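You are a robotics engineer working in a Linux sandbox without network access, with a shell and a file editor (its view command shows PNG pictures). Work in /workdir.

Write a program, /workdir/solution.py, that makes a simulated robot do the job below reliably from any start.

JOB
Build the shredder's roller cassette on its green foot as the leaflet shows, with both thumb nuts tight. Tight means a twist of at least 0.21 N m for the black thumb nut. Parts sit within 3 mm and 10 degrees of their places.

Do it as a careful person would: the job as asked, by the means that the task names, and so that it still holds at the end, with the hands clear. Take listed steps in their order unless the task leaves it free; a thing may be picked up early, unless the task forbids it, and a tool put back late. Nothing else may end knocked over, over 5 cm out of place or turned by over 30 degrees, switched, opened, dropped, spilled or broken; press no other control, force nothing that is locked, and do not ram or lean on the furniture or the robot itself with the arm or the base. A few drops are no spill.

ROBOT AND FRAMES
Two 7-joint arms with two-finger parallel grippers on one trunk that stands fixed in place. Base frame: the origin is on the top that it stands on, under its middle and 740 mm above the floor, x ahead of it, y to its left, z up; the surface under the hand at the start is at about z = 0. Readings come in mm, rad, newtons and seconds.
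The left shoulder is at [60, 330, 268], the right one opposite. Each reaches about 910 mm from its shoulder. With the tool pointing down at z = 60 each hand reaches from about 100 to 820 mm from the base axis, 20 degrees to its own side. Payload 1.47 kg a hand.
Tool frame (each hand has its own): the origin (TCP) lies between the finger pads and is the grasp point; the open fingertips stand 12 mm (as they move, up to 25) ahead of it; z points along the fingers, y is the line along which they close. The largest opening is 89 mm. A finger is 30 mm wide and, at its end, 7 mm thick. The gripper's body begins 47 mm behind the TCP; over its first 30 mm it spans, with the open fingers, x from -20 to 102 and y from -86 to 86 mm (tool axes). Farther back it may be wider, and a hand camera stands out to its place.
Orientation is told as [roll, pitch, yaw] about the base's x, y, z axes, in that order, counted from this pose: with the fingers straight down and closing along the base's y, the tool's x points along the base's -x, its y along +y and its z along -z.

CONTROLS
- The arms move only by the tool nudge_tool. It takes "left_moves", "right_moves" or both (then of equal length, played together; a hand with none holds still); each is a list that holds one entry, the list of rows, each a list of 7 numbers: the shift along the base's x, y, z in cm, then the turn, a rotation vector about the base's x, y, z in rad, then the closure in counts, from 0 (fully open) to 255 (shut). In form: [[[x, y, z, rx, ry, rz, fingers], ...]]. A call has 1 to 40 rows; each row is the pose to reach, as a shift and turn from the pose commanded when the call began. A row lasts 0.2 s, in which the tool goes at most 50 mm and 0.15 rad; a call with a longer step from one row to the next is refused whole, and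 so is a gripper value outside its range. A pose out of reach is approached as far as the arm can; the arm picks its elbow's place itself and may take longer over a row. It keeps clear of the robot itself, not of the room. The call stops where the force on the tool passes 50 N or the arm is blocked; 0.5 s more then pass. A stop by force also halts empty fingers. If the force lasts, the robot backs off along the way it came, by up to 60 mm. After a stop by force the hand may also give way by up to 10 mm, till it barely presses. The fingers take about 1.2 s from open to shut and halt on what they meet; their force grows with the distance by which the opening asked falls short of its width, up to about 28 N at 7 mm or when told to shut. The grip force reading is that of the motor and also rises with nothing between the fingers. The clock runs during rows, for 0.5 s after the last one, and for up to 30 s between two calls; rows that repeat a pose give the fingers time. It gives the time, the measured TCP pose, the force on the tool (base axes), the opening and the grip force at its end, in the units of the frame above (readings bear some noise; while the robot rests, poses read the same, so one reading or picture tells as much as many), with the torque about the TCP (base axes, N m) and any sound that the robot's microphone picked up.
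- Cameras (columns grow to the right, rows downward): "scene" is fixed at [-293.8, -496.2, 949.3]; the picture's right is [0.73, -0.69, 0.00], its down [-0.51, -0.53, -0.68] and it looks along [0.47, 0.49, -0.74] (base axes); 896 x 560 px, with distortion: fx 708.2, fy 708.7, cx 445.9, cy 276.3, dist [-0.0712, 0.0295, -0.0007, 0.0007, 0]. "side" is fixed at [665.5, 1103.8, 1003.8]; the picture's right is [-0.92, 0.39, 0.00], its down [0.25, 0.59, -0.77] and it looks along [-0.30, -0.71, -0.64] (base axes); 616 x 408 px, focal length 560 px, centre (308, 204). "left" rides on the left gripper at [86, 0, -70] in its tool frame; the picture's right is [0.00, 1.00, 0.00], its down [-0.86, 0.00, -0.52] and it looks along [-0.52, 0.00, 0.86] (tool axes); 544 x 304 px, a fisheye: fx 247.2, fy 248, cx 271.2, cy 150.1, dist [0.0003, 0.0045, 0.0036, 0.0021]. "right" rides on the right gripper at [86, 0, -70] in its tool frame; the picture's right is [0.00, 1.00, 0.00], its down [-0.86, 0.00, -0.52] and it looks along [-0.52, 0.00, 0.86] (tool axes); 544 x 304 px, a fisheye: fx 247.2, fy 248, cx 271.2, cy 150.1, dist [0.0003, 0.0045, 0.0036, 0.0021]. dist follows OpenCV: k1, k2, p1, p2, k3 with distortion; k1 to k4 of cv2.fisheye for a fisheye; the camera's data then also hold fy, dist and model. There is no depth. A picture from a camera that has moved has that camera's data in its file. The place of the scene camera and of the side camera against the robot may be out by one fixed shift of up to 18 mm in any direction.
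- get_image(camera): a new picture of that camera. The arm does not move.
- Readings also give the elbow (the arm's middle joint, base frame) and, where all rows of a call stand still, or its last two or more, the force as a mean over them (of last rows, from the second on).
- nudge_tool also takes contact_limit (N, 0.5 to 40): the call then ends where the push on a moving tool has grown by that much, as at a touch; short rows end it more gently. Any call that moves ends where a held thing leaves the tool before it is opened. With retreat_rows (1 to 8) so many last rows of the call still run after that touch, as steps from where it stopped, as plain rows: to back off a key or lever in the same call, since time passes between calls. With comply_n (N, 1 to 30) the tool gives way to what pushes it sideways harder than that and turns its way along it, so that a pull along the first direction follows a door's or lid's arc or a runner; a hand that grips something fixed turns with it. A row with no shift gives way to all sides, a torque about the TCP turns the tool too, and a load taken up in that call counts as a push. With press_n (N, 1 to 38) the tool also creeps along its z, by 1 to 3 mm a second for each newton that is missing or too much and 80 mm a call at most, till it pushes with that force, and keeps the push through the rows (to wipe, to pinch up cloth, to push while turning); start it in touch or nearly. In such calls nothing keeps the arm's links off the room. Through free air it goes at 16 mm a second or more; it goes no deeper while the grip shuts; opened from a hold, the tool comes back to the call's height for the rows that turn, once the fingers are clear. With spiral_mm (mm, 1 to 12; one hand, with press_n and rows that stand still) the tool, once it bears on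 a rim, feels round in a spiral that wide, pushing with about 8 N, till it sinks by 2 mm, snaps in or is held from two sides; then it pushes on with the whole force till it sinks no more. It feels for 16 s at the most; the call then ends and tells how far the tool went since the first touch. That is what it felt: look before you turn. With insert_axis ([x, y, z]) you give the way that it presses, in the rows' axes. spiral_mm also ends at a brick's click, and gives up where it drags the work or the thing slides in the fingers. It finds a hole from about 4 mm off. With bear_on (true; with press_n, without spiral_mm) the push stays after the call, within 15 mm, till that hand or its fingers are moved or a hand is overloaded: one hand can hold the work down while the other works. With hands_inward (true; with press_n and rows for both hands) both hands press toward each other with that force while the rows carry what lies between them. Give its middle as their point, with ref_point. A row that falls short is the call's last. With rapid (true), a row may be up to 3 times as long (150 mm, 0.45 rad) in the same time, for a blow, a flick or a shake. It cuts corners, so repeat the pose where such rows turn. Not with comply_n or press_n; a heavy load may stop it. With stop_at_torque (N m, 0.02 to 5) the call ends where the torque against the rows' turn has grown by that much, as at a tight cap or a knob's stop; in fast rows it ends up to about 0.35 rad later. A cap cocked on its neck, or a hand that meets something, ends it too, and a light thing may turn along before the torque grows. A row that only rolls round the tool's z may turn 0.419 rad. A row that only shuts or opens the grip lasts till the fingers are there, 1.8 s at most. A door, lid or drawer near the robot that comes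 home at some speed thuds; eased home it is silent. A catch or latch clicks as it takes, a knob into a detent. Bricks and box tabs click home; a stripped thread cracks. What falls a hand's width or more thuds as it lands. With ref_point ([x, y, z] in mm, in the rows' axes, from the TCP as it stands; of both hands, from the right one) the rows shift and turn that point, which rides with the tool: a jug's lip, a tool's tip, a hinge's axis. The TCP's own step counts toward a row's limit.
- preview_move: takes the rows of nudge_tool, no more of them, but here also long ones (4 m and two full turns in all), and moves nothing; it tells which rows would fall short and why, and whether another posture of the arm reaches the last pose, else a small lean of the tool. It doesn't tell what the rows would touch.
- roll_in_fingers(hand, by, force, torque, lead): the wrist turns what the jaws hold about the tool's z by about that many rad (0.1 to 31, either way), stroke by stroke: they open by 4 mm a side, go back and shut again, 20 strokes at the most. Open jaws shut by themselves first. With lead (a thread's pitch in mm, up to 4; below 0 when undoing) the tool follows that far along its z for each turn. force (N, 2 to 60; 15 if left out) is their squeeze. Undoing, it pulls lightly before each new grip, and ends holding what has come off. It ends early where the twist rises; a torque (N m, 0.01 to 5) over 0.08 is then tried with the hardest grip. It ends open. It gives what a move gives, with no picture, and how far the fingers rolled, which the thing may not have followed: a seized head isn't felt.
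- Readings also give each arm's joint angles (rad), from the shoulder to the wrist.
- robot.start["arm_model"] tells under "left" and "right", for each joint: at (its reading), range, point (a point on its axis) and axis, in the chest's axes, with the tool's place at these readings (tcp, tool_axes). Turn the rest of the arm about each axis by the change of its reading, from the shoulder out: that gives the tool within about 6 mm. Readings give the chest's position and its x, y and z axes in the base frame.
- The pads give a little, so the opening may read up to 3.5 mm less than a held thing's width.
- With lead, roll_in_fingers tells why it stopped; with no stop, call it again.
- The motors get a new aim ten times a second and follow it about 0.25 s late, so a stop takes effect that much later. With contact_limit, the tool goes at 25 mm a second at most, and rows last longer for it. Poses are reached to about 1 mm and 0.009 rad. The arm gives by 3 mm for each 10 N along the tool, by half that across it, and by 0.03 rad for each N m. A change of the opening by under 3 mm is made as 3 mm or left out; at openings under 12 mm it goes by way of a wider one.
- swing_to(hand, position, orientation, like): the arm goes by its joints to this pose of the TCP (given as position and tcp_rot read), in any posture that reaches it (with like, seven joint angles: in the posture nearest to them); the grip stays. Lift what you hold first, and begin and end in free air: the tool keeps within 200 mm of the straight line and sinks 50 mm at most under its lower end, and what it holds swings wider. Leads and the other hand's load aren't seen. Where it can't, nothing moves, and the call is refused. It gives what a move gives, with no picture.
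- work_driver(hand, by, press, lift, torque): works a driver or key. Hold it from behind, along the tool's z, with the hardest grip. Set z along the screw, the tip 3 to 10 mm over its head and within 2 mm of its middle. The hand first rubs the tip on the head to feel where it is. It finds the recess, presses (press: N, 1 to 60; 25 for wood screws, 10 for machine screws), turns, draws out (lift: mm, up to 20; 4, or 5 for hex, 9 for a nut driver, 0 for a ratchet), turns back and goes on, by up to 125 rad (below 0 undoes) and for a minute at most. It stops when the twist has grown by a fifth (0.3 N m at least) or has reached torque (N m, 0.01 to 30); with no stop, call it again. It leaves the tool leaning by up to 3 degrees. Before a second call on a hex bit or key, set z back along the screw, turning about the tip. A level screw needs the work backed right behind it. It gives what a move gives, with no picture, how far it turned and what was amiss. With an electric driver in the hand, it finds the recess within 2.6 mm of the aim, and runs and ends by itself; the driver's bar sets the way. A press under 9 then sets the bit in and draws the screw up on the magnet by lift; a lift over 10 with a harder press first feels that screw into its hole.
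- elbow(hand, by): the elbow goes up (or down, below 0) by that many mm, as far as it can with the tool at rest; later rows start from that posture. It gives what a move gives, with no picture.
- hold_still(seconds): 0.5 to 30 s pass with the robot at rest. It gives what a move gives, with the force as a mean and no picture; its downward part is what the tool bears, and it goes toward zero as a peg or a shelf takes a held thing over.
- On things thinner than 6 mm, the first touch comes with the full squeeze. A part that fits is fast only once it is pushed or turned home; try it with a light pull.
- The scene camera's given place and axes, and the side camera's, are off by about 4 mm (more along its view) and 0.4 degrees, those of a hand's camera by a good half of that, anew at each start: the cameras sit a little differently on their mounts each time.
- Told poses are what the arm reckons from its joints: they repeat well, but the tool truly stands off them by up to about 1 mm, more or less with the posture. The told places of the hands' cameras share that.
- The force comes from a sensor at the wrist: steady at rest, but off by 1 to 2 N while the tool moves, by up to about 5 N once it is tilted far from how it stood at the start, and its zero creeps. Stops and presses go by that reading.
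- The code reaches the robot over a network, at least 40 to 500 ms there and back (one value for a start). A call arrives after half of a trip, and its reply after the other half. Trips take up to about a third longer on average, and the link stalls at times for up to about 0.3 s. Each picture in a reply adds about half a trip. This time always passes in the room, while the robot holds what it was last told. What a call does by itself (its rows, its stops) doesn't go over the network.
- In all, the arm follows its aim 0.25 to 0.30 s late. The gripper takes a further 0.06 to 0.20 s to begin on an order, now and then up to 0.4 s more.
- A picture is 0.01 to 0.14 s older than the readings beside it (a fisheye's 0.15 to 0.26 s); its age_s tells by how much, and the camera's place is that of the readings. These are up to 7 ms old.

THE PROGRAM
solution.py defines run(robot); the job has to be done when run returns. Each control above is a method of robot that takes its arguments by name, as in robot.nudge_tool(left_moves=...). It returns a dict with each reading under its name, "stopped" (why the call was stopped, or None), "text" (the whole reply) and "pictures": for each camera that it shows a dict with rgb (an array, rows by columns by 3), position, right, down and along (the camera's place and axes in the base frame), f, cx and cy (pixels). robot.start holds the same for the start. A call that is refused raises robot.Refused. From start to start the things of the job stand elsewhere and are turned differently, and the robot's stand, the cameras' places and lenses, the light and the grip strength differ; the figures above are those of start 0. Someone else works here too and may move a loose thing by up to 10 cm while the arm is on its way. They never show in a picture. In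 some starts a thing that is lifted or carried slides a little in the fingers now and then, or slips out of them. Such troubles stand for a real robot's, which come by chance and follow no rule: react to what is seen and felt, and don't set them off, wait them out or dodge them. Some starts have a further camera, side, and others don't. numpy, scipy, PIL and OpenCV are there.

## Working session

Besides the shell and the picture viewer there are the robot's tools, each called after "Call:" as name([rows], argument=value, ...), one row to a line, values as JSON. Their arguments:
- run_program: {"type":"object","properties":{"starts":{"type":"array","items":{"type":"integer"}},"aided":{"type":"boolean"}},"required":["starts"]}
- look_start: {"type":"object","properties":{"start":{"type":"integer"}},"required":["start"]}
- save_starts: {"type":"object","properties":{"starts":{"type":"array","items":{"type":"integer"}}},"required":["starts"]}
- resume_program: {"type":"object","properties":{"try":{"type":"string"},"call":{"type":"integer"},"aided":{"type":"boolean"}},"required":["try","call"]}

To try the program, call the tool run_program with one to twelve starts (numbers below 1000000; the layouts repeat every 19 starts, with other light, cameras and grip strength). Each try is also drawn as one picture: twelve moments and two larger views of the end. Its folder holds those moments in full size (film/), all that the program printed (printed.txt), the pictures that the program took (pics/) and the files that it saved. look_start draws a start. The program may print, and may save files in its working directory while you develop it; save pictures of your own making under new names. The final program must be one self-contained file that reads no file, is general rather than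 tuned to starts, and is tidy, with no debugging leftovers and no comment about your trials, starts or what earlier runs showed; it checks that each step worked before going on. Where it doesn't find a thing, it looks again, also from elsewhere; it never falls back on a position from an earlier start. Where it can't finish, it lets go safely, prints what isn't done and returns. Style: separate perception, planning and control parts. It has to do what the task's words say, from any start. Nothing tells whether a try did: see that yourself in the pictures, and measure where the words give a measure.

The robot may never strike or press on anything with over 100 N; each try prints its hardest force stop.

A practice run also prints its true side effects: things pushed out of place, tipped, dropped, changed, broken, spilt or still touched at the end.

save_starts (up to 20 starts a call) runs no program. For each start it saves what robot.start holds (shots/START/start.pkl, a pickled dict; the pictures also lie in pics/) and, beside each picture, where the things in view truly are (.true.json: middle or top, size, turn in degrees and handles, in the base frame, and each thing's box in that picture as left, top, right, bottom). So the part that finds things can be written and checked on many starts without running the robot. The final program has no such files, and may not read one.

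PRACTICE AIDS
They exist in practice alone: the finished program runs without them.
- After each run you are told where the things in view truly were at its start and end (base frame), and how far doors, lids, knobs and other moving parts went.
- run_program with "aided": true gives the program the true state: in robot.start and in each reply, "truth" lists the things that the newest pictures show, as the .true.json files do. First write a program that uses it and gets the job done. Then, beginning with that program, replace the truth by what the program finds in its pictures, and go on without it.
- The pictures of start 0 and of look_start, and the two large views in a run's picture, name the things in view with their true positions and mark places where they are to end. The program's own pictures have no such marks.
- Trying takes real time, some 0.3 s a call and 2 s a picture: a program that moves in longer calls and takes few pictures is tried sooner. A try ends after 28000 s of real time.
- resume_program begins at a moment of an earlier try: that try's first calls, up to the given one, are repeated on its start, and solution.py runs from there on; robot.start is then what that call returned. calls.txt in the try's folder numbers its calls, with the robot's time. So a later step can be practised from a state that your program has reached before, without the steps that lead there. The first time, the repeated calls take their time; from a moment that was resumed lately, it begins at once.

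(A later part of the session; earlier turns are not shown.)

```bash
cd /workdir && cat src/0_head.py src/1_picture.py src/2_fit.py
```

```text
"""Builds the shredder's roller cassette on its green foot, as the leaflet shows.

The file has four parts: perception (pictures to poses), planning (poses to grasps and
paths), control (the arms) and the job, which strings them together. Units are mm, rad and N.
"""
import copy
from collections import namedtuple
from dataclasses import dataclass
from functools import cache, cached_property, partial
from itertools import chain, islice, product

import cv2
import numpy as np
from scipy import ndimage
from scipy.spatial.transform import Rotation

deg = np.radians

# ------------------------------------------------------------------ the parts and the leaflet

# Colours are flags: a middling grey counts both as bright and as black.
UNSEEN, WOOD, BRIGHT, BLACK, BLUE, GREEN, BRONZE, OTHER = 0, 1, 2, 4, 8, 16, 32, 64

# width is the size across the jaws; a kind with a length is a flat bar along its own y, with
# bores for the shafts and holes for the posts; below its waist a kind has only a narrower neck.
Kind = namedtuple("Kind", "name colour width height bore waist neck length hole hexagon", defaults=(0, 0, 0, 0, False))
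GEAR = Kind("gear", BRIGHT, 48.4, 12, 12.9, hexagon=True)
RING = Kind("ring", BRIGHT, 55, 11, 13.5, hexagon=True)
SPACER = Kind("spacer", BLUE, 29.3, 11, 14.9)
BUSH = Kind("bush", BRONZE, 23.4, 18, 10.7, waist=9, neck=16)
NUT = Kind("thumb nut", BLACK, 28.5, 17.7, 9.4, waist=7, neck=16)
COVER = Kind("gear cover", BLACK, 54, 8, 16, length=180, hole=15)
PLATE = Kind("end plate", GREEN, 50, 10, 16.5, length=180, hole=9.5)
FOOT = Kind("foot", GREEN, 78.8, 18, 0, length=188.8)
DISCS, BARS = (GEAR, RING, SPACER, BUSH, NUT), (COVER, PLATE)

# The foot's frame: x runs away from the label, y to the left as seen from the label's side.
FOOT_HALF = np.array([39.4, 94.4])
FOOT_TOP = 18
SHAFT_Y, SHAFT_TOP = 22, 117.5
POST_Y, POST_TOP = 75, 121
HEXAGON_TOP = 95
PINS = [(SHAFT_Y, 4.9, SHAFT_TOP), (POST_Y, 3.9, POST_TOP)]

# A seat: where along the foot a part goes, the height of its underside, and its turn there.
Seat = namedtuple("Seat", "kind y z turn")


def leaflet():
    """The seats in the order of the leaflet's steps."""
    flats = {SHAFT_Y: deg(30), -SHAFT_Y: deg(40)}
    seats = [Seat(GEAR, y, FOOT_TOP, flats[y]) for y in (SHAFT_Y, -SHAFT_Y)]
    seats.append(Seat(COVER, 0, 31, 0))
    for layer in range(5):
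        y, z = SHAFT_Y * (-1) ** layer, 39 + RING.height * layer
        seats += [Seat(RING, y, z, flats[y]), Seat(SPACER, -y, z, 0)]
    seats.append(Seat(PLATE, 0, 96, 0))
    seats += [Seat(BUSH, y, 97, 0) for y in (SHAFT_Y, -SHAFT_Y)]
    return seats + [Seat(NUT, y, 106, 0) for y in (POST_Y, -POST_Y)]


# ------------------------------------------------------------------ the robot and its ways

BASES = {"left": (60.0, 330.0), "right": (60.0, -330.0)}
FULL_OPENING = 88.7
SHOULDER_Z, WRIST_LENGTH = 268, 247
TOOL_DOWN = np.diag([-1.0, 1.0, -1.0])
MOUNT_DOUBT = np.array([5, 5, 5, 1, 1, 1])
# The gripper's body and its camera: from and to along the tool's x, half-width, start behind the TCP.
HAND_BLOCKS = [(-22, 22, 52, 47), (-40, 40, 52, 65), (-58, -30, 18, 75), (20, 112, 25, 62), (100, 130, 25, 90),
               (-50, 50, 50, 170)]
# The middles of balls that cover the hand, and how far they keep from those of the other arm.
HAND_BALLS = np.array([(0, 35, -25), (0, -35, -25), (75, 0, -85), (0, 0, -90), (0, 0, -170), (0, 0, -250)])
ARMS_APART = 155

# An upright body: its middle, yaw and half-sizes, the radius that rounds it off, and its top.
Body = namedtuple("Body", "x y yaw half_x half_y rounding top")
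STAND = [Body(*base, 0, 0, 0, 68, 330) for base in BASES.values()] + [
    Body(0, 0, 0, 0, 0, 50, 125), Body(-15, 0, 0, 90, 28, 0, 125), Body(-100, 0, 0, 100, 0, 30, np.inf)]

STEP, TURN_STEP = 44, 0.135     # the most that a row shifts and turns the hand
CARRY_Z = 165                   # the TCP's height at which the fingers pass over the pins
OVER_PARTS = 32                 # the height at which a load passes over the loose parts
LOWEST_OVER_PINS = 77           # the TCP's height at which the gripper's body still clears them
TALL = 290                      # nothing that stands on the bench is taken to be taller
HOVER = 62                      # how far before its grasp the hand looks at a part
TOUCH = 8                       # the push that counts as meeting something
SEATED = 3.5                    # a part seen no higher than this above its seat sits on it
STROKE = 4.8                    # one turn of the wrist on a nut
TILT_RANGE = (-0.6, 0.9)        # how far the hand can tilt with its fingertips on the bench
ASTRIDE = 24                    # the opening at which the fingers pass on both sides of a post
TIGHT = 0.21                    # N m

# ------------------------------------------------------------------ geometry

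# A pose of a hand: the TCP, the yaw, and the tilt about the closing line (camera up is positive).
Pose = namedtuple("Pose", "x y z yaw tilt")
# A place of a thing: x, y and z of its underside, its yaw, and its lean about the base's x and y.
X, Y, Z, YAW, LEAN_X, LEAN_Y = np.eye(6)


def wrap(angle, period=2 * np.pi):
    return (angle + period / 2) % period - period / 2


def heading(angle):
    return np.stack([np.cos(angle), np.sin(angle)], -1)


def apart(first, second, axes=2):
    return np.linalg.norm(np.subtract(first[:axes], second[:axes]))


def tool_axes(pose):
    return TOOL_DOWN @ Rotation.from_euler("yz", [pose[4], pose[3]]).as_matrix().T


def from_tool(points, pose):
    return points @ tool_axes(pose) + pose[:3]


def to_tool(points, pose):
    return (points - pose[:3]) @ tool_axes(pose).T


def box_distance(points, box):
    """The level distance from points to a box given by its middle, yaw and half-sizes."""
    local = (points - np.array(box[:2])) @ heading(box[2] + np.array([0, np.pi / 2])).T
    return np.linalg.norm(np.maximum(abs(local) - box[3:5], 0), axis=-1)


def turn_of(places):
    places = np.asarray(places, float)
    return (Rotation.from_rotvec(places[..., [4, 5, 3]] * (1, 1, 0))
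            * Rotation.from_rotvec(places[..., [4, 5, 3]] * (0, 0, 1))).as_matrix()


def blocks_of(kind, place):
    """Points on the edges of the one or two convex blocks that make up a thing at this place."""
    plan = heading(deg(np.arange(0, 360, 15)))
    if kind.length:
        plan = plan / abs(plan).max(1, keepdims=True) * (1, kind.length / kind.width)
    sizes = [(kind.width, kind.waist, kind.height), (kind.neck, 0, kind.waist)][:1 + bool(kind.waist)]
    blocks = [[(*point * width / 2, z) for z in ends for point in plan] for width, *ends in sizes]
    return np.array(blocks) @ turn_of(place).T + place[:3]


def body_of(kind, place):
    points = np.vstack(blocks_of(kind, place))
    size = (kind.width / 2, kind.length / 2, 0) if kind.length else (0, 0, kind.width / 2)
    return Body(*points.mean(0)[:2], place[3], *size, points[:, 2].max())


def seat_place(foot, seat):
    return foot + np.array([*seat.y * heading(foot[3] + np.pi / 2), seat.z, seat.turn, 0, 0])


def fingertip(opening):
    """How far ahead of the TCP the fingertips stand at this opening."""
    return np.sqrt(55 ** 2 - (opening / 2 - 8.9) ** 2) - 30.04


def finger_outline(opening):
    """Corners (y, z) of one finger and of its linkage in the tool frame, and their half-widths."""
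    y, z = opening / 2, fingertip(opening)
    knee = (55.7 + 0.34 * opening, -36 - 0.36 * opening)
    return [([(y, z), (y + 7, z), (y + 7, z - 12), (y, z - 12)], 16),
            ([(y, z - 9), (y + 13, z - 9), (y + 14, z - 50), (y, z - 50)], 16),
            ([(y + 6, z - 36), (y + 24, z - 38), knee, (knee[0], knee[1] - 16), (20, -60)], 13)]
# ================================================================== PERCEPTION

class Picture:
    """A colour picture with the model of its camera, placed in the base frame."""

    def __init__(self, data):
        self.smooth = cv2.GaussianBlur(np.asarray(data["rgb"], np.float32), (0, 0), 0.6)
        self.position = np.array(data["position"], float)
        self.axes = Rotation.from_matrix([data["right"], data["down"], data["along"]]).as_matrix()
        self.focal = np.array([data["f"], data.get("fy", data["f"])])
        self.centre = np.array([data["cx"], data["cy"]])
        self.fisheye = data.get("model") == "fisheye"
        self.dist = np.array(data.get("dist", [0, 0]), float)
        self.usable = np.pad(np.ones(np.subtract(self.smooth.shape[:2], 6), np.uint8), 3)

    def remounted(self, error):
        """The same picture from a camera shifted (mm) and turned (0.01 rad) in its own axes."""
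        other = copy.copy(self)
        other.position = self.position + error[:3] @ self.axes
        other.axes = Rotation.from_rotvec(error[3:] / 100).as_matrix() @ self.axes
        return other

    def project(self, points):
        local = (points - self.position) @ self.axes.T
        side = np.hypot(local[..., 0], local[..., 1]) + 1e-9
        angle = np.arctan2(side, local[..., 2])
        if self.fisheye:
            radius = angle * np.polyval([*self.dist[::-1], 1], angle ** 2)
        else:
            radius = np.tan(np.minimum(angle, 1.0))
            radius = radius * np.polyval([self.dist[1], self.dist[0], 1], radius ** 2)
        return self.centre + self.focal * local[..., :2] * (radius / side)[..., None]

    def sample(self, layer, pixels, method=cv2.INTER_LINEAR):
        """Values of a picture-sized layer at these pixels; zero outside the picture."""
        grid = pixels.reshape(len(pixels), -1, 2).astype(np.float32)
        return cv2.remap(layer, grid, None, method).reshape(pixels.shape[:-1] + layer.shape[2:])

    def at(self, layer, points):
        return self.sample(layer, self.project(points), cv2.INTER_NEAREST)

    def hide(self, points):
        """Marks the outline of a convex body as unusable."""
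        outline = cv2.convexHull(self.project(points).round().astype(np.int32))
        cv2.fillConvexPoly(self.usable, outline, 0)
        cv2.polylines(self.usable, [outline], True, 0, 3)

    def without(self, bodies):
        """The same picture with these convex bodies hidden."""
        other = copy.copy(self)
        other.usable = self.usable.copy()
        for points in bodies:
            other.hide(points)
        return other

    def hide_hand(self, pose, opening):
        """Marks the fingers and the dark corners of the lens as unusable."""
        rows, columns = np.indices(self.usable.shape)
        self.usable[np.hypot(columns - self.centre[0], rows - self.centre[1]) > 1.05 * self.focal[0]] = 0
        for corners, half in finger_outline(opening):
            for side in (1, -1):
                body = np.array([(x, side * y, z) for y, z in corners for x in (-half, half)])
                self.hide(from_tool(body, pose))

    @cached_property
    def tones(self):
        """Per pixel: redness, blueness and brightness, as logarithms."""
        red, green, blue = np.log(self.smooth + 4).transpose(2, 0, 1)
        return np.dstack([red - green, blue - green, green])

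    def wood_tone(self):
        """The tone of the bench top for this camera, from the stretch in front of the robot."""
        grid = ground_grid((100, -700), (600, 700), 10)
        tones = self.at(self.tones, grid)[self.at(self.usable, grid) > 0]
        return np.median(tones[(tones[:, 0] > 0) & (tones[:, 1] < -0.12) & (tones[:, 2] > 4)], axis=0)

    def sort_colours(self, wood):
        """Gives each pixel its colour, judged against the bench top's tone and its brightness near by."""
        red, blue, light = (self.tones - wood).transpose(2, 0, 1)
        wooden = (abs(red) < 0.07) & (abs(blue) < 0.11) & (light > -0.9) & (self.usable > 0)
        shade = cv2.blur(light * wooden, (71, 71)) / (cv2.blur(wooden.astype(float), (71, 71)) + 0.02)
        grey, lit = (red < -0.04) & (blue > 0.06), light - shade
        rules = [(UNSEEN, self.usable == 0),
                 (WOOD, wooden),
                 (BRONZE, (red > 0.09) & (blue < -0.12)),
                 (BLUE, (red < -0.24) & (blue > 0.52)),
                 (GREEN, (red < -0.3) & (blue < 0.15)),
                 (BLACK, (lit < -0.9) | grey & (lit < -0.5)),
                 (BLACK | BRIGHT, grey & (lit < -0.15)),
                 (BRIGHT, grey)]
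        self.colours = np.select([rule for _, rule in rules], [name for name, _ in rules], OTHER).astype(np.uint8)

    def share(self, colour, points):
        """Which share of the points that the picture shows has this colour; none if it shows few."""
        colours = self.at(self.colours, points)
        seen = colours[colours != UNSEEN]
        return np.mean(seen & colour > 0) if len(seen) > 0.4 * colours.size else 0.0

    def across(self, points, tangents):
        """The pixels of points on edges, and the picture's directions across those edges."""
        pixels = self.project(points)
        along = self.project(points + 0.1 * tangents) - pixels
        return pixels, along[..., ::-1] * (1, -1) / np.linalg.norm(along, axis=-1, keepdims=True)

    def contrast(self, points, tangents):
        """From 0 to 1: how clearly the colour changes across each of these edge points."""
        pixels, normals = self.across(points, tangents)
        step = self.sample(self.smooth, pixels + 0.8 * normals) - self.sample(self.smooth, pixels - 0.8 * normals)
        step = np.linalg.norm(step, axis=-1) / (np.linalg.norm(self.sample(self.smooth, pixels), axis=-1) + 60)
        return step / (step + 0.12)

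    def nearest_edges(self, points, tangents, reach):
        """Where the picture has an edge near each edge point: pixels, normals and whether it has one."""
        pixels, normals = self.across(points, tangents)
        steps = np.arange(-reach - 1, reach + 1.01, 0.25)
        lines = pixels[:, None] + steps[:, None] * normals[:, None]
        profile = self.sample(self.smooth, lines, cv2.INTER_CUBIC)
        slope = np.linalg.norm(profile[:, 4:] - profile[:, :-4], axis=2)
        before, here, after, steps = slope[:, :-2], slope[:, 1:-1], slope[:, 2:], steps[3:-3]
        merit = here * ((here >= before) & (here > after)) * np.exp(-0.8 * (steps / reach) ** 2)
        best = np.arange(len(pixels)), merit.argmax(1)
        bend = np.minimum(before[best] - 2 * here[best] + after[best], -1e-6)
        offsets = steps[best[1]] + np.clip(0.125 * (before[best] - after[best]) / bend, -0.25, 0.25)
        return pixels + offsets[:, None] * normals, normals, merit[best] > 4


def ground_grid(low, high, cell, height=0.0):
    x, y = np.meshgrid(np.arange(low[0], high[0], cell), np.arange(low[1], high[1], cell), indexing="ij")
    return np.dstack([x, y, np.full(x.shape, height)])


# ------------------------------------------------------------------ edge models
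# An edge model is an array of rows: a point, then the edge's direction there.

def rim(radius, z, y=0.0, angles=None):
    angles = np.linspace(0, 2 * np.pi, int(12 + 1.3 * radius), False) if angles is None else angles
    x, across = heading(angles).T
    return np.c_[radius * x, y + radius * across, z + 0 * x, -across, x, 0 * x]


def border(corners, z, shares):
    """Points along the sides of a polygon whose corners run anticlockwise."""
    rows = []
    for first, second in zip(corners, np.roll(corners, -1, 0)):
        side = second - first
        rows += [[*(first + share * side), z, *side / np.linalg.norm(side), 0] for share in shares(side)]
    return np.array(rows)


def rectangle(half, z):
    corners = np.array([(1, -1), (1, 1), (-1, 1), (-1, -1)]) * half
    return border(corners, z, lambda side: np.linspace(0.07, 0.93, int(np.linalg.norm(side) / 8)))


def facing(edges, eye):
    """By how much the eye lies outside the upright face below each edge point, as a slope."""
    sight = eye - edges[:, :3]
    return (sight[:, 0] * edges[:, 4] - sight[:, 1] * edges[:, 3]) / np.linalg.norm(sight, axis=1)


def part_edges(kind, eye):
    """The edges of a part as seen from a point in the part's own frame."""
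    top, radius = kind.height, kind.width / 2
    if kind.hexagon:
        corners = kind.bore / np.sqrt(3) * heading(deg(np.arange(30, 390, 60)))
        bore = border(corners, top, lambda side: (0.2, 0.35, 0.5, 0.65, 0.8))
    else:
        bore = rim(kind.bore / 2, top)
    if kind is GEAR:
        tooth = [(19.3, -0.14), (24.4, -0.03), (24.4, 0.03), (19.3, 0.14)]
        corners = [r * heading(deg(20) * n + angle) for n in range(18) for r, angle in tooth]
        flanks = border(np.array(corners), top, lambda side: [0.5])
        return np.vstack([flanks, bore])
    if kind is RING:
        outline = rim(radius - 0.85, top - 0.35)
        return np.vstack([outline[facing(outline, eye) < 0.45], bore])
    if kind.length:
        outline = rectangle((radius, kind.length / 2), top)
        bore = np.vstack([rim(size / 2, top, side * y) for size, y in ((kind.bore, SHAFT_Y), (kind.hole, POST_Y))
                          for side in (1, -1)])
    else:
        outline = rim(radius, top)
    near = facing(outline, eye) > 0.15
    lower = outline[near] - (0, 0, top - kind.waist, 0, 0, 0)
    return np.vstack([outline[~near] if kind.colour == BLACK else outline, lower, bore])


def foot_edges(eye):
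    """The edges of the bare foot, its shafts and its posts as seen from a point in its frame."""
    outline = rectangle(FOOT_HALF, FOOT_TOP)
    slope = facing(outline, eye)
    edges = [outline[(slope < -0.03) | (slope > 0.15)]]
    for y, radius, top in [(side * y, *pin) for y, *pin in PINS for side in (1, -1)]:
        away = np.array([0, y]) - eye[:2]
        distance, bearing = np.linalg.norm(away), np.arctan2(away[1], away[0])
        if distance > 35:
            edges.append(rim(radius - 0.8, top - 0.7, y, bearing + np.linspace(-0.9, 0.9, 7)))
            for side in heading(bearing + np.array([1, -1]) * (np.pi / 2 + np.arcsin(radius / distance))):
                edges.append([[*(radius * side + (0, y)), z, 0, 0, 1] for z in np.linspace(102, 114, 6)])
    return np.vstack(edges)


def put(edges, places):
    """The points and directions of an edge model in the base frame, for one place or for many."""
    turn = np.swapaxes(turn_of(places), -1, -2)
    return edges[:, :3] @ turn + places[..., None, :3], edges[:, 3:] @ turn


def visible(model, picture, place):
    """Those edges of a model, put at this place, that the picture can show."""
    edges = model((picture.position - place[:3]) @ turn_of(place))
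    return edges[picture.at(picture.usable, put(edges, place)[0]) > 0]


# ------------------------------------------------------------------ fitting edge models

def fit_edges(views, size, reaches):
    """Finds the numbers, each of about unit size, with which views() lies on the pictures' edges.

    views(numbers) lists (picture, points, directions). Also gives the share of points that agree.
    """
    numbers = np.zeros(size)
    for reach in reaches:
        found = [picture.nearest_edges(points, tangents, reach) for picture, points, tangents in views(numbers)]
        pixels, normals, clear = (np.concatenate(column) for column in zip(*found))

        def misses(trial):
            expected = np.vstack([picture.project(points) for picture, points, _ in views(trial)])
            return ((expected - pixels) * normals).sum(1)

        miss = misses(numbers)
        slopes = np.array([misses(numbers + 0.01 * unit) - miss for unit in np.eye(size)]).T / 0.01
        step = np.zeros(size)
        for _ in range(5):
            weighted = slopes.T * clear / (1 + ((miss + slopes @ step) / max(0.4, reach / 5)) ** 2)
            step = -np.linalg.solve(weighted @ slopes + np.eye(size), weighted @ miss + numbers)
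        numbers = numbers + step
    return numbers, np.mean(clear & (abs(miss + slopes @ step) < 0.8))


def fit_part(picture, kind, guess, search, freedom):
    """The place of a part near a guess, and the share of its edges that the picture bears out.

    search lists the changes of the place that are tried first; freedom lists the ways in which
    the best of them is then refined, each as large as the doubt along it.
    """
    model = partial(part_edges, kind)
    edges = visible(model, picture, guess)
    if len(edges) < 12:
        return guess, 0.0
    trials = guess + search
    start = trials[picture.contrast(*put(edges, trials)).mean(1).argmax()]
    edges = visible(model, picture, start)
    if len(edges) < 12:
        return guess, 0.0
    numbers, agreement = fit_edges(lambda trial: [(picture, *put(edges, start + trial @ freedom))],
                                   len(freedom), (2.5, 2, 1.5))
    place = start + numbers @ freedom
    return hexagon_turn(picture, kind, place) if kind is RING else place, agreement


def hexagon_turn(picture, kind, place):
    """The place with the yaw at which the dark corners of a part's hexagonal bore stand."""
    angles, flats = deg(np.arange(0, 360, 4)), kind.bore / 2
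    rims = np.array([put(rim(flats * size, kind.height, angles=angles), place)[0] for size in (1, 1.05, 1.1, 1.15)])
    light = picture.sample(picture.tones[..., 2], picture.project(rims)).mean(0)
    return place + YAW * np.angle(light @ np.exp(6j * angles)) / 6


def lattice(*axes):
    """All sums of steps along several ways; each axis is a way and its list of steps."""
    sums = np.zeros((1, 6))
    for way, steps in axes:
        sums = (sums[:, None] + np.outer(steps, way)).reshape(-1, 6)
    return sums


def calibrate(pictures, foot):
    """The foot's place and the error of a hand camera's mount, from views at several yaws."""
    mount, freedom = np.zeros(6), np.array([10 * X, 10 * Y, 0.1 * YAW])
    for reaches in ((8, 6, 5, 4), (3, 2, 2, 1.5)):
        models = [visible(foot_edges, picture.remounted(mount), foot) for picture in pictures]

        def views(trial):
            return [(picture.remounted(mount + trial[3:] * MOUNT_DOUBT), *put(edges, foot + trial[:3] @ freedom))
                    for picture, edges in zip(pictures, models)]

        numbers, agreement = fit_edges(views, 9, reaches)
        foot, mount = foot + numbers[:3] @ freedom, mount + numbers[3:] * MOUNT_DOUBT
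    return foot, mount, agreement
```

```bash
cd /workdir && cat src/3_find.py
```

```text
# ------------------------------------------------------------------ finding things

@dataclass(eq=False)
class Part:
    """A part that was seen: from how far at the nearest, and how often."""
    kind: Kind
    place: np.ndarray
    distance: float = 0.0
    sightings: int = 1

    @property
    def flat(self):
        """Whether it lies on the bench the right way up."""
        return not self.place[[2, 4, 5]].any()


def outline_of(kind, place, margin=0.0, z=0.0):
    """Points around a thing at this place, that far outside it and that high above its underside."""
    radius = kind.width / 2 + margin
    return put(rectangle((radius, kind.length / 2 + margin), z) if kind.length else rim(radius, z), place)[0]


def face_of(kind, place):
    """Points on the top face of a thing at this place."""
    return outline_of(kind, place, -min(8, (kind.width - kind.bore) / 4), kind.height)


def disc(radius):
    return cv2.getStructuringElement(cv2.MORPH_ELLIPSE, (2 * int(radius) + 1,) * 2)


def top_view(picture, height, cell):
    """The picture's colours on a level plane, as far as the camera looks down steeply enough."""
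    grid = ground_grid(picture.position[:2] - 480, picture.position[:2] + 480, cell, height)
    steep = np.linalg.norm(grid[..., :2] - picture.position[:2], axis=-1) < 1.45 * picture.position[2]
    return picture.at(picture.colours, grid) * steep, grid[..., :2]


def patches_of(colours, colour, cell):
    """Where a top view has this colour, with bores and other small gaps filled."""
    patches = cv2.morphologyEx(np.minimum(colours & colour, 1), cv2.MORPH_CLOSE, disc(1))
    _, gaps, stats, _ = cv2.connectedComponentsWithStats(1 - patches, connectivity=4)
    return patches | (stats[:, cv2.CC_STAT_AREA] * cell ** 2 < 600)[gaps]


def round_patches(picture, kinds):
    """The kinds and rough places of round patches that have a part's colour and size."""
    colours, grid = top_view(picture, 9, 2)
    for kind in kinds:
        depth = cv2.distanceTransform(patches_of(colours, kind.colour, 2), cv2.DIST_L2, 5) * 4 / kind.width
        cores = (depth > 0.7) & (depth < 1.45) & (depth > cv2.dilate(depth, disc(kind.width / 4)) - 0.1)
        _, _, stats, middles = cv2.connectedComponentsWithStats(cores.astype(np.uint8))
        for (_, _, *size, _), middle in zip(stats[1:], middles[1:]):
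            if max(size) < 0.35 * kind.width:
                yield kind, np.array([*grid[0, 0] + 2 * middle[::-1], 0, 0, 0, 0])


def bar_patches(picture, kinds):
    """The kinds and rough places of bars that fill a patch of their colour and stand out from it."""
    colours, grid = top_view(picture, 9, 4)
    around = ground_grid((-112, -112), (113, 113), 4)[..., :2]
    for kind in kinds:
        patches = patches_of(colours, kind.colour, 4)
        _, _, stats, _ = cv2.connectedComponentsWithStats(patches)
        for left, top, columns, rows, area in stats[1:]:
            if not 0.6 < 16 * area / (kind.width * kind.length) < 4:
                continue
            crop, trials = np.s_[top:top + rows, left:left + columns], []
            for yaw in deg(np.arange(0, 180, 4)):
                beyond = box_distance(around, (0, 0, yaw, kind.width / 2, kind.length / 2))
                inside, band = beyond == 0, (beyond > 2) & (beyond < 14)
                merit = cv2.filter2D(patches[crop].astype(np.float32), -1, inside / inside.sum() - band / band.sum(),
                                     borderType=cv2.BORDER_CONSTANT)
                trials.append((merit.max(), *grid[crop].reshape(-1, 2)[merit.argmax()], 0, yaw, 0, 0))
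            if max(trials)[0] > 0.5:
                yield kind, np.array(max(trials)[1:])


def fit_on_bench(picture, kind, guess):
    """The place of a part that lies flat near a guess, or None, and how well it shows."""
    steps = np.arange(-6, 6.1, 1.5)
    turns = deg(np.arange(-30, 30, 4)) if kind.hexagon else deg([-3, 0, 3]) if kind.length else [0]
    place, agreement = fit_part(picture, kind, guess, lattice((X, steps), (Y, steps), (YAW, turns)),
                                np.array([5 * X, 5 * Y, 0.1 * YAW]))
    if (agreement < 0.55 or picture.share(kind.colour, face_of(kind, place)) < 0.6
            or picture.share(WOOD, outline_of(kind, place, 12, kind.height / 2)) < 0.45):
        return None, 0.0
    return place, agreement


def find_parts(picture):
    """The parts that lie flat on the bench in this picture."""
    parts = []
    for kind, guess in [*round_patches(picture, DISCS), *bar_patches(picture, BARS)]:
        place, agreement = fit_on_bench(picture, kind, guess)
        if place is not None and np.mean(picture.at(picture.usable, outline_of(kind, place, 3))) > 0.88:
            parts.append((agreement, Part(kind, place, np.linalg.norm(place[:3] - picture.position))))
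    return [part for agreement, part in parts
            if not any(more > agreement and apart(other.place, part.place) < 15 for more, other in parts)]


def find_foot(picture):
    """The rough place of the bare foot, with its label toward the robot, or None."""
    for _, guess in bar_patches(picture, [FOOT]):
        steps = np.arange(-12, 12.1, 2)
        trials = guess + lattice((X, steps), (Y, steps), (YAW, deg(np.arange(-6, 6.1, 2))))
        edges = visible(foot_edges, picture, guess)
        if len(edges) < 50:
            continue
        contrast = picture.contrast(*put(edges, trials)).mean(1)
        place = trials[contrast.argmax()]
        if contrast.max() > 0.4 and picture.share(WOOD, outline_of(FOOT, place, 20, 9)) > 0.5:
            place[3] = wrap(place[3] + np.pi * (heading(place[3]) @ place[:2] < 0))
            return place
    return None


def fit_in_hand(picture, kind, guess, yaw):
    """The place of a held part, or None. The part may have slid or tipped between the pads.

    One picture tells little about the distance, so the plainest account of it is preferred.
    """
    forward, sideways = heading(yaw) @ [X, Y], heading(yaw + np.pi / 2) @ [X, Y]
    pitch = heading(yaw + np.pi / 2) @ [LEAN_X, LEAN_Y]
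    across, along = (forward + Z) / 2, (forward - Z) / 2
    slack = [(sideways, (-1.2, 0, 1.2)), (YAW, deg([-4, 0, 4]) if kind.hexagon else [0])]
    accounts = [(0, [(across, (-1.2, 0, 1.2))]),
                (0.08, [(Z, np.arange(-11, 9))]),
                (0.08, [(forward, np.arange(-14, 15))]),
                (0.16, [(Z, np.arange(-10, 9)), (forward, np.arange(-10, 11, 2))]),
                (0.16, [(Z, np.arange(-8, 9)), (pitch, deg(np.arange(-15, 16, 3)))])]
    fits = []
    for doubt, moves in accounts:
        place, agreement = fit_part(picture, kind, guess, lattice(*slack, *moves),
                                    np.array([2 * across, 0.25 * along, sideways, 0.05 * YAW, 0.01 * pitch]))
        fits.append((agreement - doubt, place))
    merit, place = max(fits, key=lambda fit: fit[0])
    note("  in hand", np.array([fit[0] for fit in fits]), (place - guess) @ np.array([forward, sideways, Z, YAW * 57.3, pitch * 57.3]).T)  #D
    return place if merit > 0.35 else None


def pins_of(foot, z):
    """Points around each shaft and each post from this height up."""
    return [put(np.vstack([rim(6.5, z, y), rim(5, POST_TOP, y)]), foot)[0] for y in (SHAFT_Y, -SHAFT_Y, POST_Y, -POST_Y)]


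def fit_on_pins(picture, foot, seat):
    """The place of the part that sits in a seat or hangs above it, or None. A bar may hang askew."""
    kind, home = seat.kind, seat_place(foot, seat)
    picture = picture.without(pins_of(foot, seat.z + kind.height))
    askew = heading(foot[3]) @ [LEAN_X, LEAN_Y]
    search = lattice((Z, np.arange(-5, POST_TOP + 2 - seat.z, 0.5)), (askew, deg(range(-4, 5, 2)) if kind.length else [0]))
    place, agreement = fit_part(picture, kind, home, search, np.array([0.3 * X, 0.3 * Y, 3 * Z, 0.03 * YAW, 0.01 * askew]))
    note("  on pins", agreement, picture.share(kind.colour, face_of(kind, place)), place[2] - seat.z, np.degrees(place @ askew))  #D
    return place if agreement > 0.5 and picture.share(kind.colour, face_of(kind, place)) > 0.6 else None


def stray_spots(views, kind, grid):
    """The middles of the lumps, in a grid of points 4 mm apart, that the views agree on as a stray part."""
    votes = np.array([picture.at(evidence, grid) for picture, evidence in views])
    lumps, count = ndimage.label((votes.sum(0) >= 2) & (votes.min(0) >= 0))
    cells = sorted((grid[lumps == index] for index in range(1, count + 1)), key=len, reverse=True)
    return [points.mean(0) for points in cells if 16 * len(np.unique(points[:, :2], axis=0)) > 6 * kind.width]


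def likeness(views, kind, place):
    """How well the outline of a part at this place covers the evidence; it should not float or sink."""
    blocks, shares = blocks_of(kind, place), []
    for picture, evidence in views:
        pixels = picture.project(blocks)
        drawn = np.zeros(evidence.shape, np.uint8)
        for corners in pixels:
            middle = corners.mean(0)
            corners = corners - 0.5 * (corners - middle) / np.linalg.norm(corners - middle, axis=1, keepdims=True).clip(1)
            cv2.fillConvexPoly(drawn, cv2.convexHull((16 * corners).astype(np.int32)), 1, shift=4)
        scale = picture.focal[0] / apart(place, picture.position, 3)
        shares.append(evidence[drawn > 0].sum() / scale ** 2)
    lowest = blocks[..., 2].min()
    return np.mean(shares) / (kind.width * (kind.length or 0.8 * kind.width)) + 0.05 * min(lowest, 0) - 0.004 * min(lowest, 12)


def fit_stray(views, kind, spot):
    """The place of a part that may lie any way up near a spot, or None."""
    def place_at(numbers):
        place = numbers * (1, 1, 1, 0.04, 0.04, 0.04)
        return place - np.r_[turn_of(place)[:, 2] * (kind.waist + kind.height) / 2, 0, 0, 0]

    def climb(numbers, steps):
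        best = likeness(views, kind, place_at(numbers))
        for step, way in product(steps, [X, Y, Z, LEAN_X, LEAN_Y, YAW][:5 + bool(kind.length)]):
            for change in (step * way, -step * way):
                while (merit := likeness(views, kind, place_at(numbers + change))) > best:
                    best, numbers = merit, numbers + change
        return best, numbers

    if kind.length:
        turns = [(yaw, 0, 0) for yaw in deg(np.arange(0, 180, 15))]
    else:
        turns = [(0, 0, 0), (0, np.pi, 0)] + [(0, *lean * heading(bearing))
                                             for lean in (0.5, np.pi / 2) for bearing in deg(np.arange(0, 360, 45))]
    rough = sorted((climb(np.r_[spot, np.divide(turn, 0.04)], (4, 2)) for turn in turns), key=lambda fit: -fit[0])
    fine = sorted((climb(numbers, (4, 2, 2, 1, 1, 0.5)) for _, numbers in rough[:5]), key=lambda fit: -fit[0])
    note("  stray", kind.name, spot, [(round(m, 2), place_at(n).round(1)[2], round(np.degrees(np.arccos(turn_of(place_at(n))[2, 2])))) for m, n in fine])  #D
    merit, place = fine[0][0], place_at(fine[0][1])
    middle, upright = blocks_of(kind, place)[0].mean(0), turn_of(place)[2, 2]
    if (upright if kind.waist else abs(upright)) > 0.98 and middle[2] < (kind.waist + kind.height) / 2 + 3.5:
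        place = np.r_[middle[:2], 0, place[3], 0, 0]
    return place if merit > 0.35 else None


class Bench:
    """What the pictures have told of the bench: its bare stretches, the foot and the parts."""

    CELL = 4
    LEVELS = (0, 50, 90, 140)

    def __init__(self):
        self.grid = ground_grid((-300, -1100), (1100, 1100), self.CELL)
        self.clear = np.zeros((len(self.LEVELS), *self.grid.shape[:2]), np.uint8)
        self.foot = None
        self.loose = []
        self.built = []

    def note_wood(self, picture, doubt=0):
        """Marks the cells, at each level, through which the picture sees the bench top."""
        wood = cv2.morphologyEx((picture.colours == WOOD).astype(np.uint8), cv2.MORPH_OPEN, disc(3))
        for index, level in enumerate(self.LEVELS):
            if level < picture.position[2] - 60:
                self.clear[index:] |= cv2.erode(picture.at(wood, self.grid + (0, 0, level)), disc(doubt / self.CELL))

    def note_parts(self, picture):
        """Forgets the parts in whose place the picture shows wood, and enters those that it shows."""
        self.loose = [part for part in self.loose if apart(part.place, picture.position) > 1.2 * picture.position[2]
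                      or picture.share(WOOD, face_of(part.kind, part.place) - (0, 0, 4)) < 0.8]
        for part in find_parts(picture):
            if self.is_taken(part.place):
                continue
            twins = [old for old in self.loose if apart(old.place, part.place) < 0.7 * part.kind.width]
            if not all(old.flat for old in twins):
                continue
            same = [old for old in twins if old.kind is part.kind and apart(old.place, part.place) < 14]
            nearest = min([part] + same, key=lambda seen: seen.distance - 30 * (seen is part))
            nearest.sightings = 1 + sum(old.sightings for old in same)
            if same or not any(old.distance < part.distance - 100 for old in twins):
                self.loose = [old for old in self.loose if old not in twins] + [nearest]
                if nearest.sightings > 1:
                    self.note_low(nearest.kind, nearest.place, 14)

    def note_low(self, kind, place, margin):
        """What hides the wood here is a known thing and not a tall one."""
        body = body_of(kind, place)
        self.clear |= box_distance(self.grid[..., :2], body) < body.rounding + margin

    def note_foot(self, place):
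        self.foot = place
        self.loose = [part for part in self.loose if not self.is_taken(part.place)]
        self.note_low(FOOT, place, 36)

    def is_taken(self, places):
        """Whether the robot or the foot stands there, so that no loose part can lie flat."""
        return np.any([box_distance(places[..., :2], body) < body.rounding + 8
                       for body in STAND + self.foot_bodies()[:2]], axis=0)

    def foot_bodies(self):
        if self.foot is None:
            return []
        x, y, _, yaw = self.foot[:4]
        return [body_of(FOOT, self.foot), Body(x, y, yaw, 15, 122, 0, 8)] + [
            Body(*self.foot[:2] + side * along * heading(yaw + np.pi / 2), 0, 0, 0, 8, top)
            for along, _, top in PINS for side in (1, -1)]

    def evidence(self, picture, kind):
        """The picture, and per pixel: 1 for a part of this kind that isn't known yet, -1 against, or 0."""
        alike = [part for part in self.loose + self.built + [Part(FOOT, self.foot)] if part.kind.colour & kind.colour]
        known = [block for part in alike for block in blocks_of(part.kind, part.place)]
        known += pins_of(self.foot, max([FOOT_TOP] + [part.place[2] for part in self.built]))
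        against = np.isin(picture.colours, (WOOD, BRIGHT, BLUE, GREEN, BRONZE))
        evidence = np.select([picture.without(known).usable == 0, picture.colours & kind.colour > 0, against], [0, 1, -1])
        return picture, evidence.astype(np.float32)

    def suspects(self, pictures, kind):
        """Spots where these pictures show a kind's colour on what was bare bench."""
        grid = self.grid + (0, 0, 10)
        grid[(self.clear[0] == 0) | self.is_taken(grid), 2] = 2000
        return stray_spots([self.evidence(picture, kind) for picture in pictures], kind, grid)

    def note_stray(self, pictures, kind, spot):
        """Enters the part that close views of a spot show there, however it lies; tells whether they do."""
        views = [self.evidence(picture, kind) for picture in pictures]
        grid = np.stack([ground_grid(spot[:2] - 110, spot[:2] + 110, 4, z) for z in range(2, 135, 4)])
        for middle in stray_spots(views, kind, grid)[:2]:
            place = fit_stray(views, kind, middle)
            if place is not None:
                self.loose.append(Part(kind, place, 250, 2))
                self.note_low(kind, place, 14)
                return True
        return False

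    def sure_of(self, kind):
        return [part for part in self.loose if part.kind is kind and part.sightings > 1]
```

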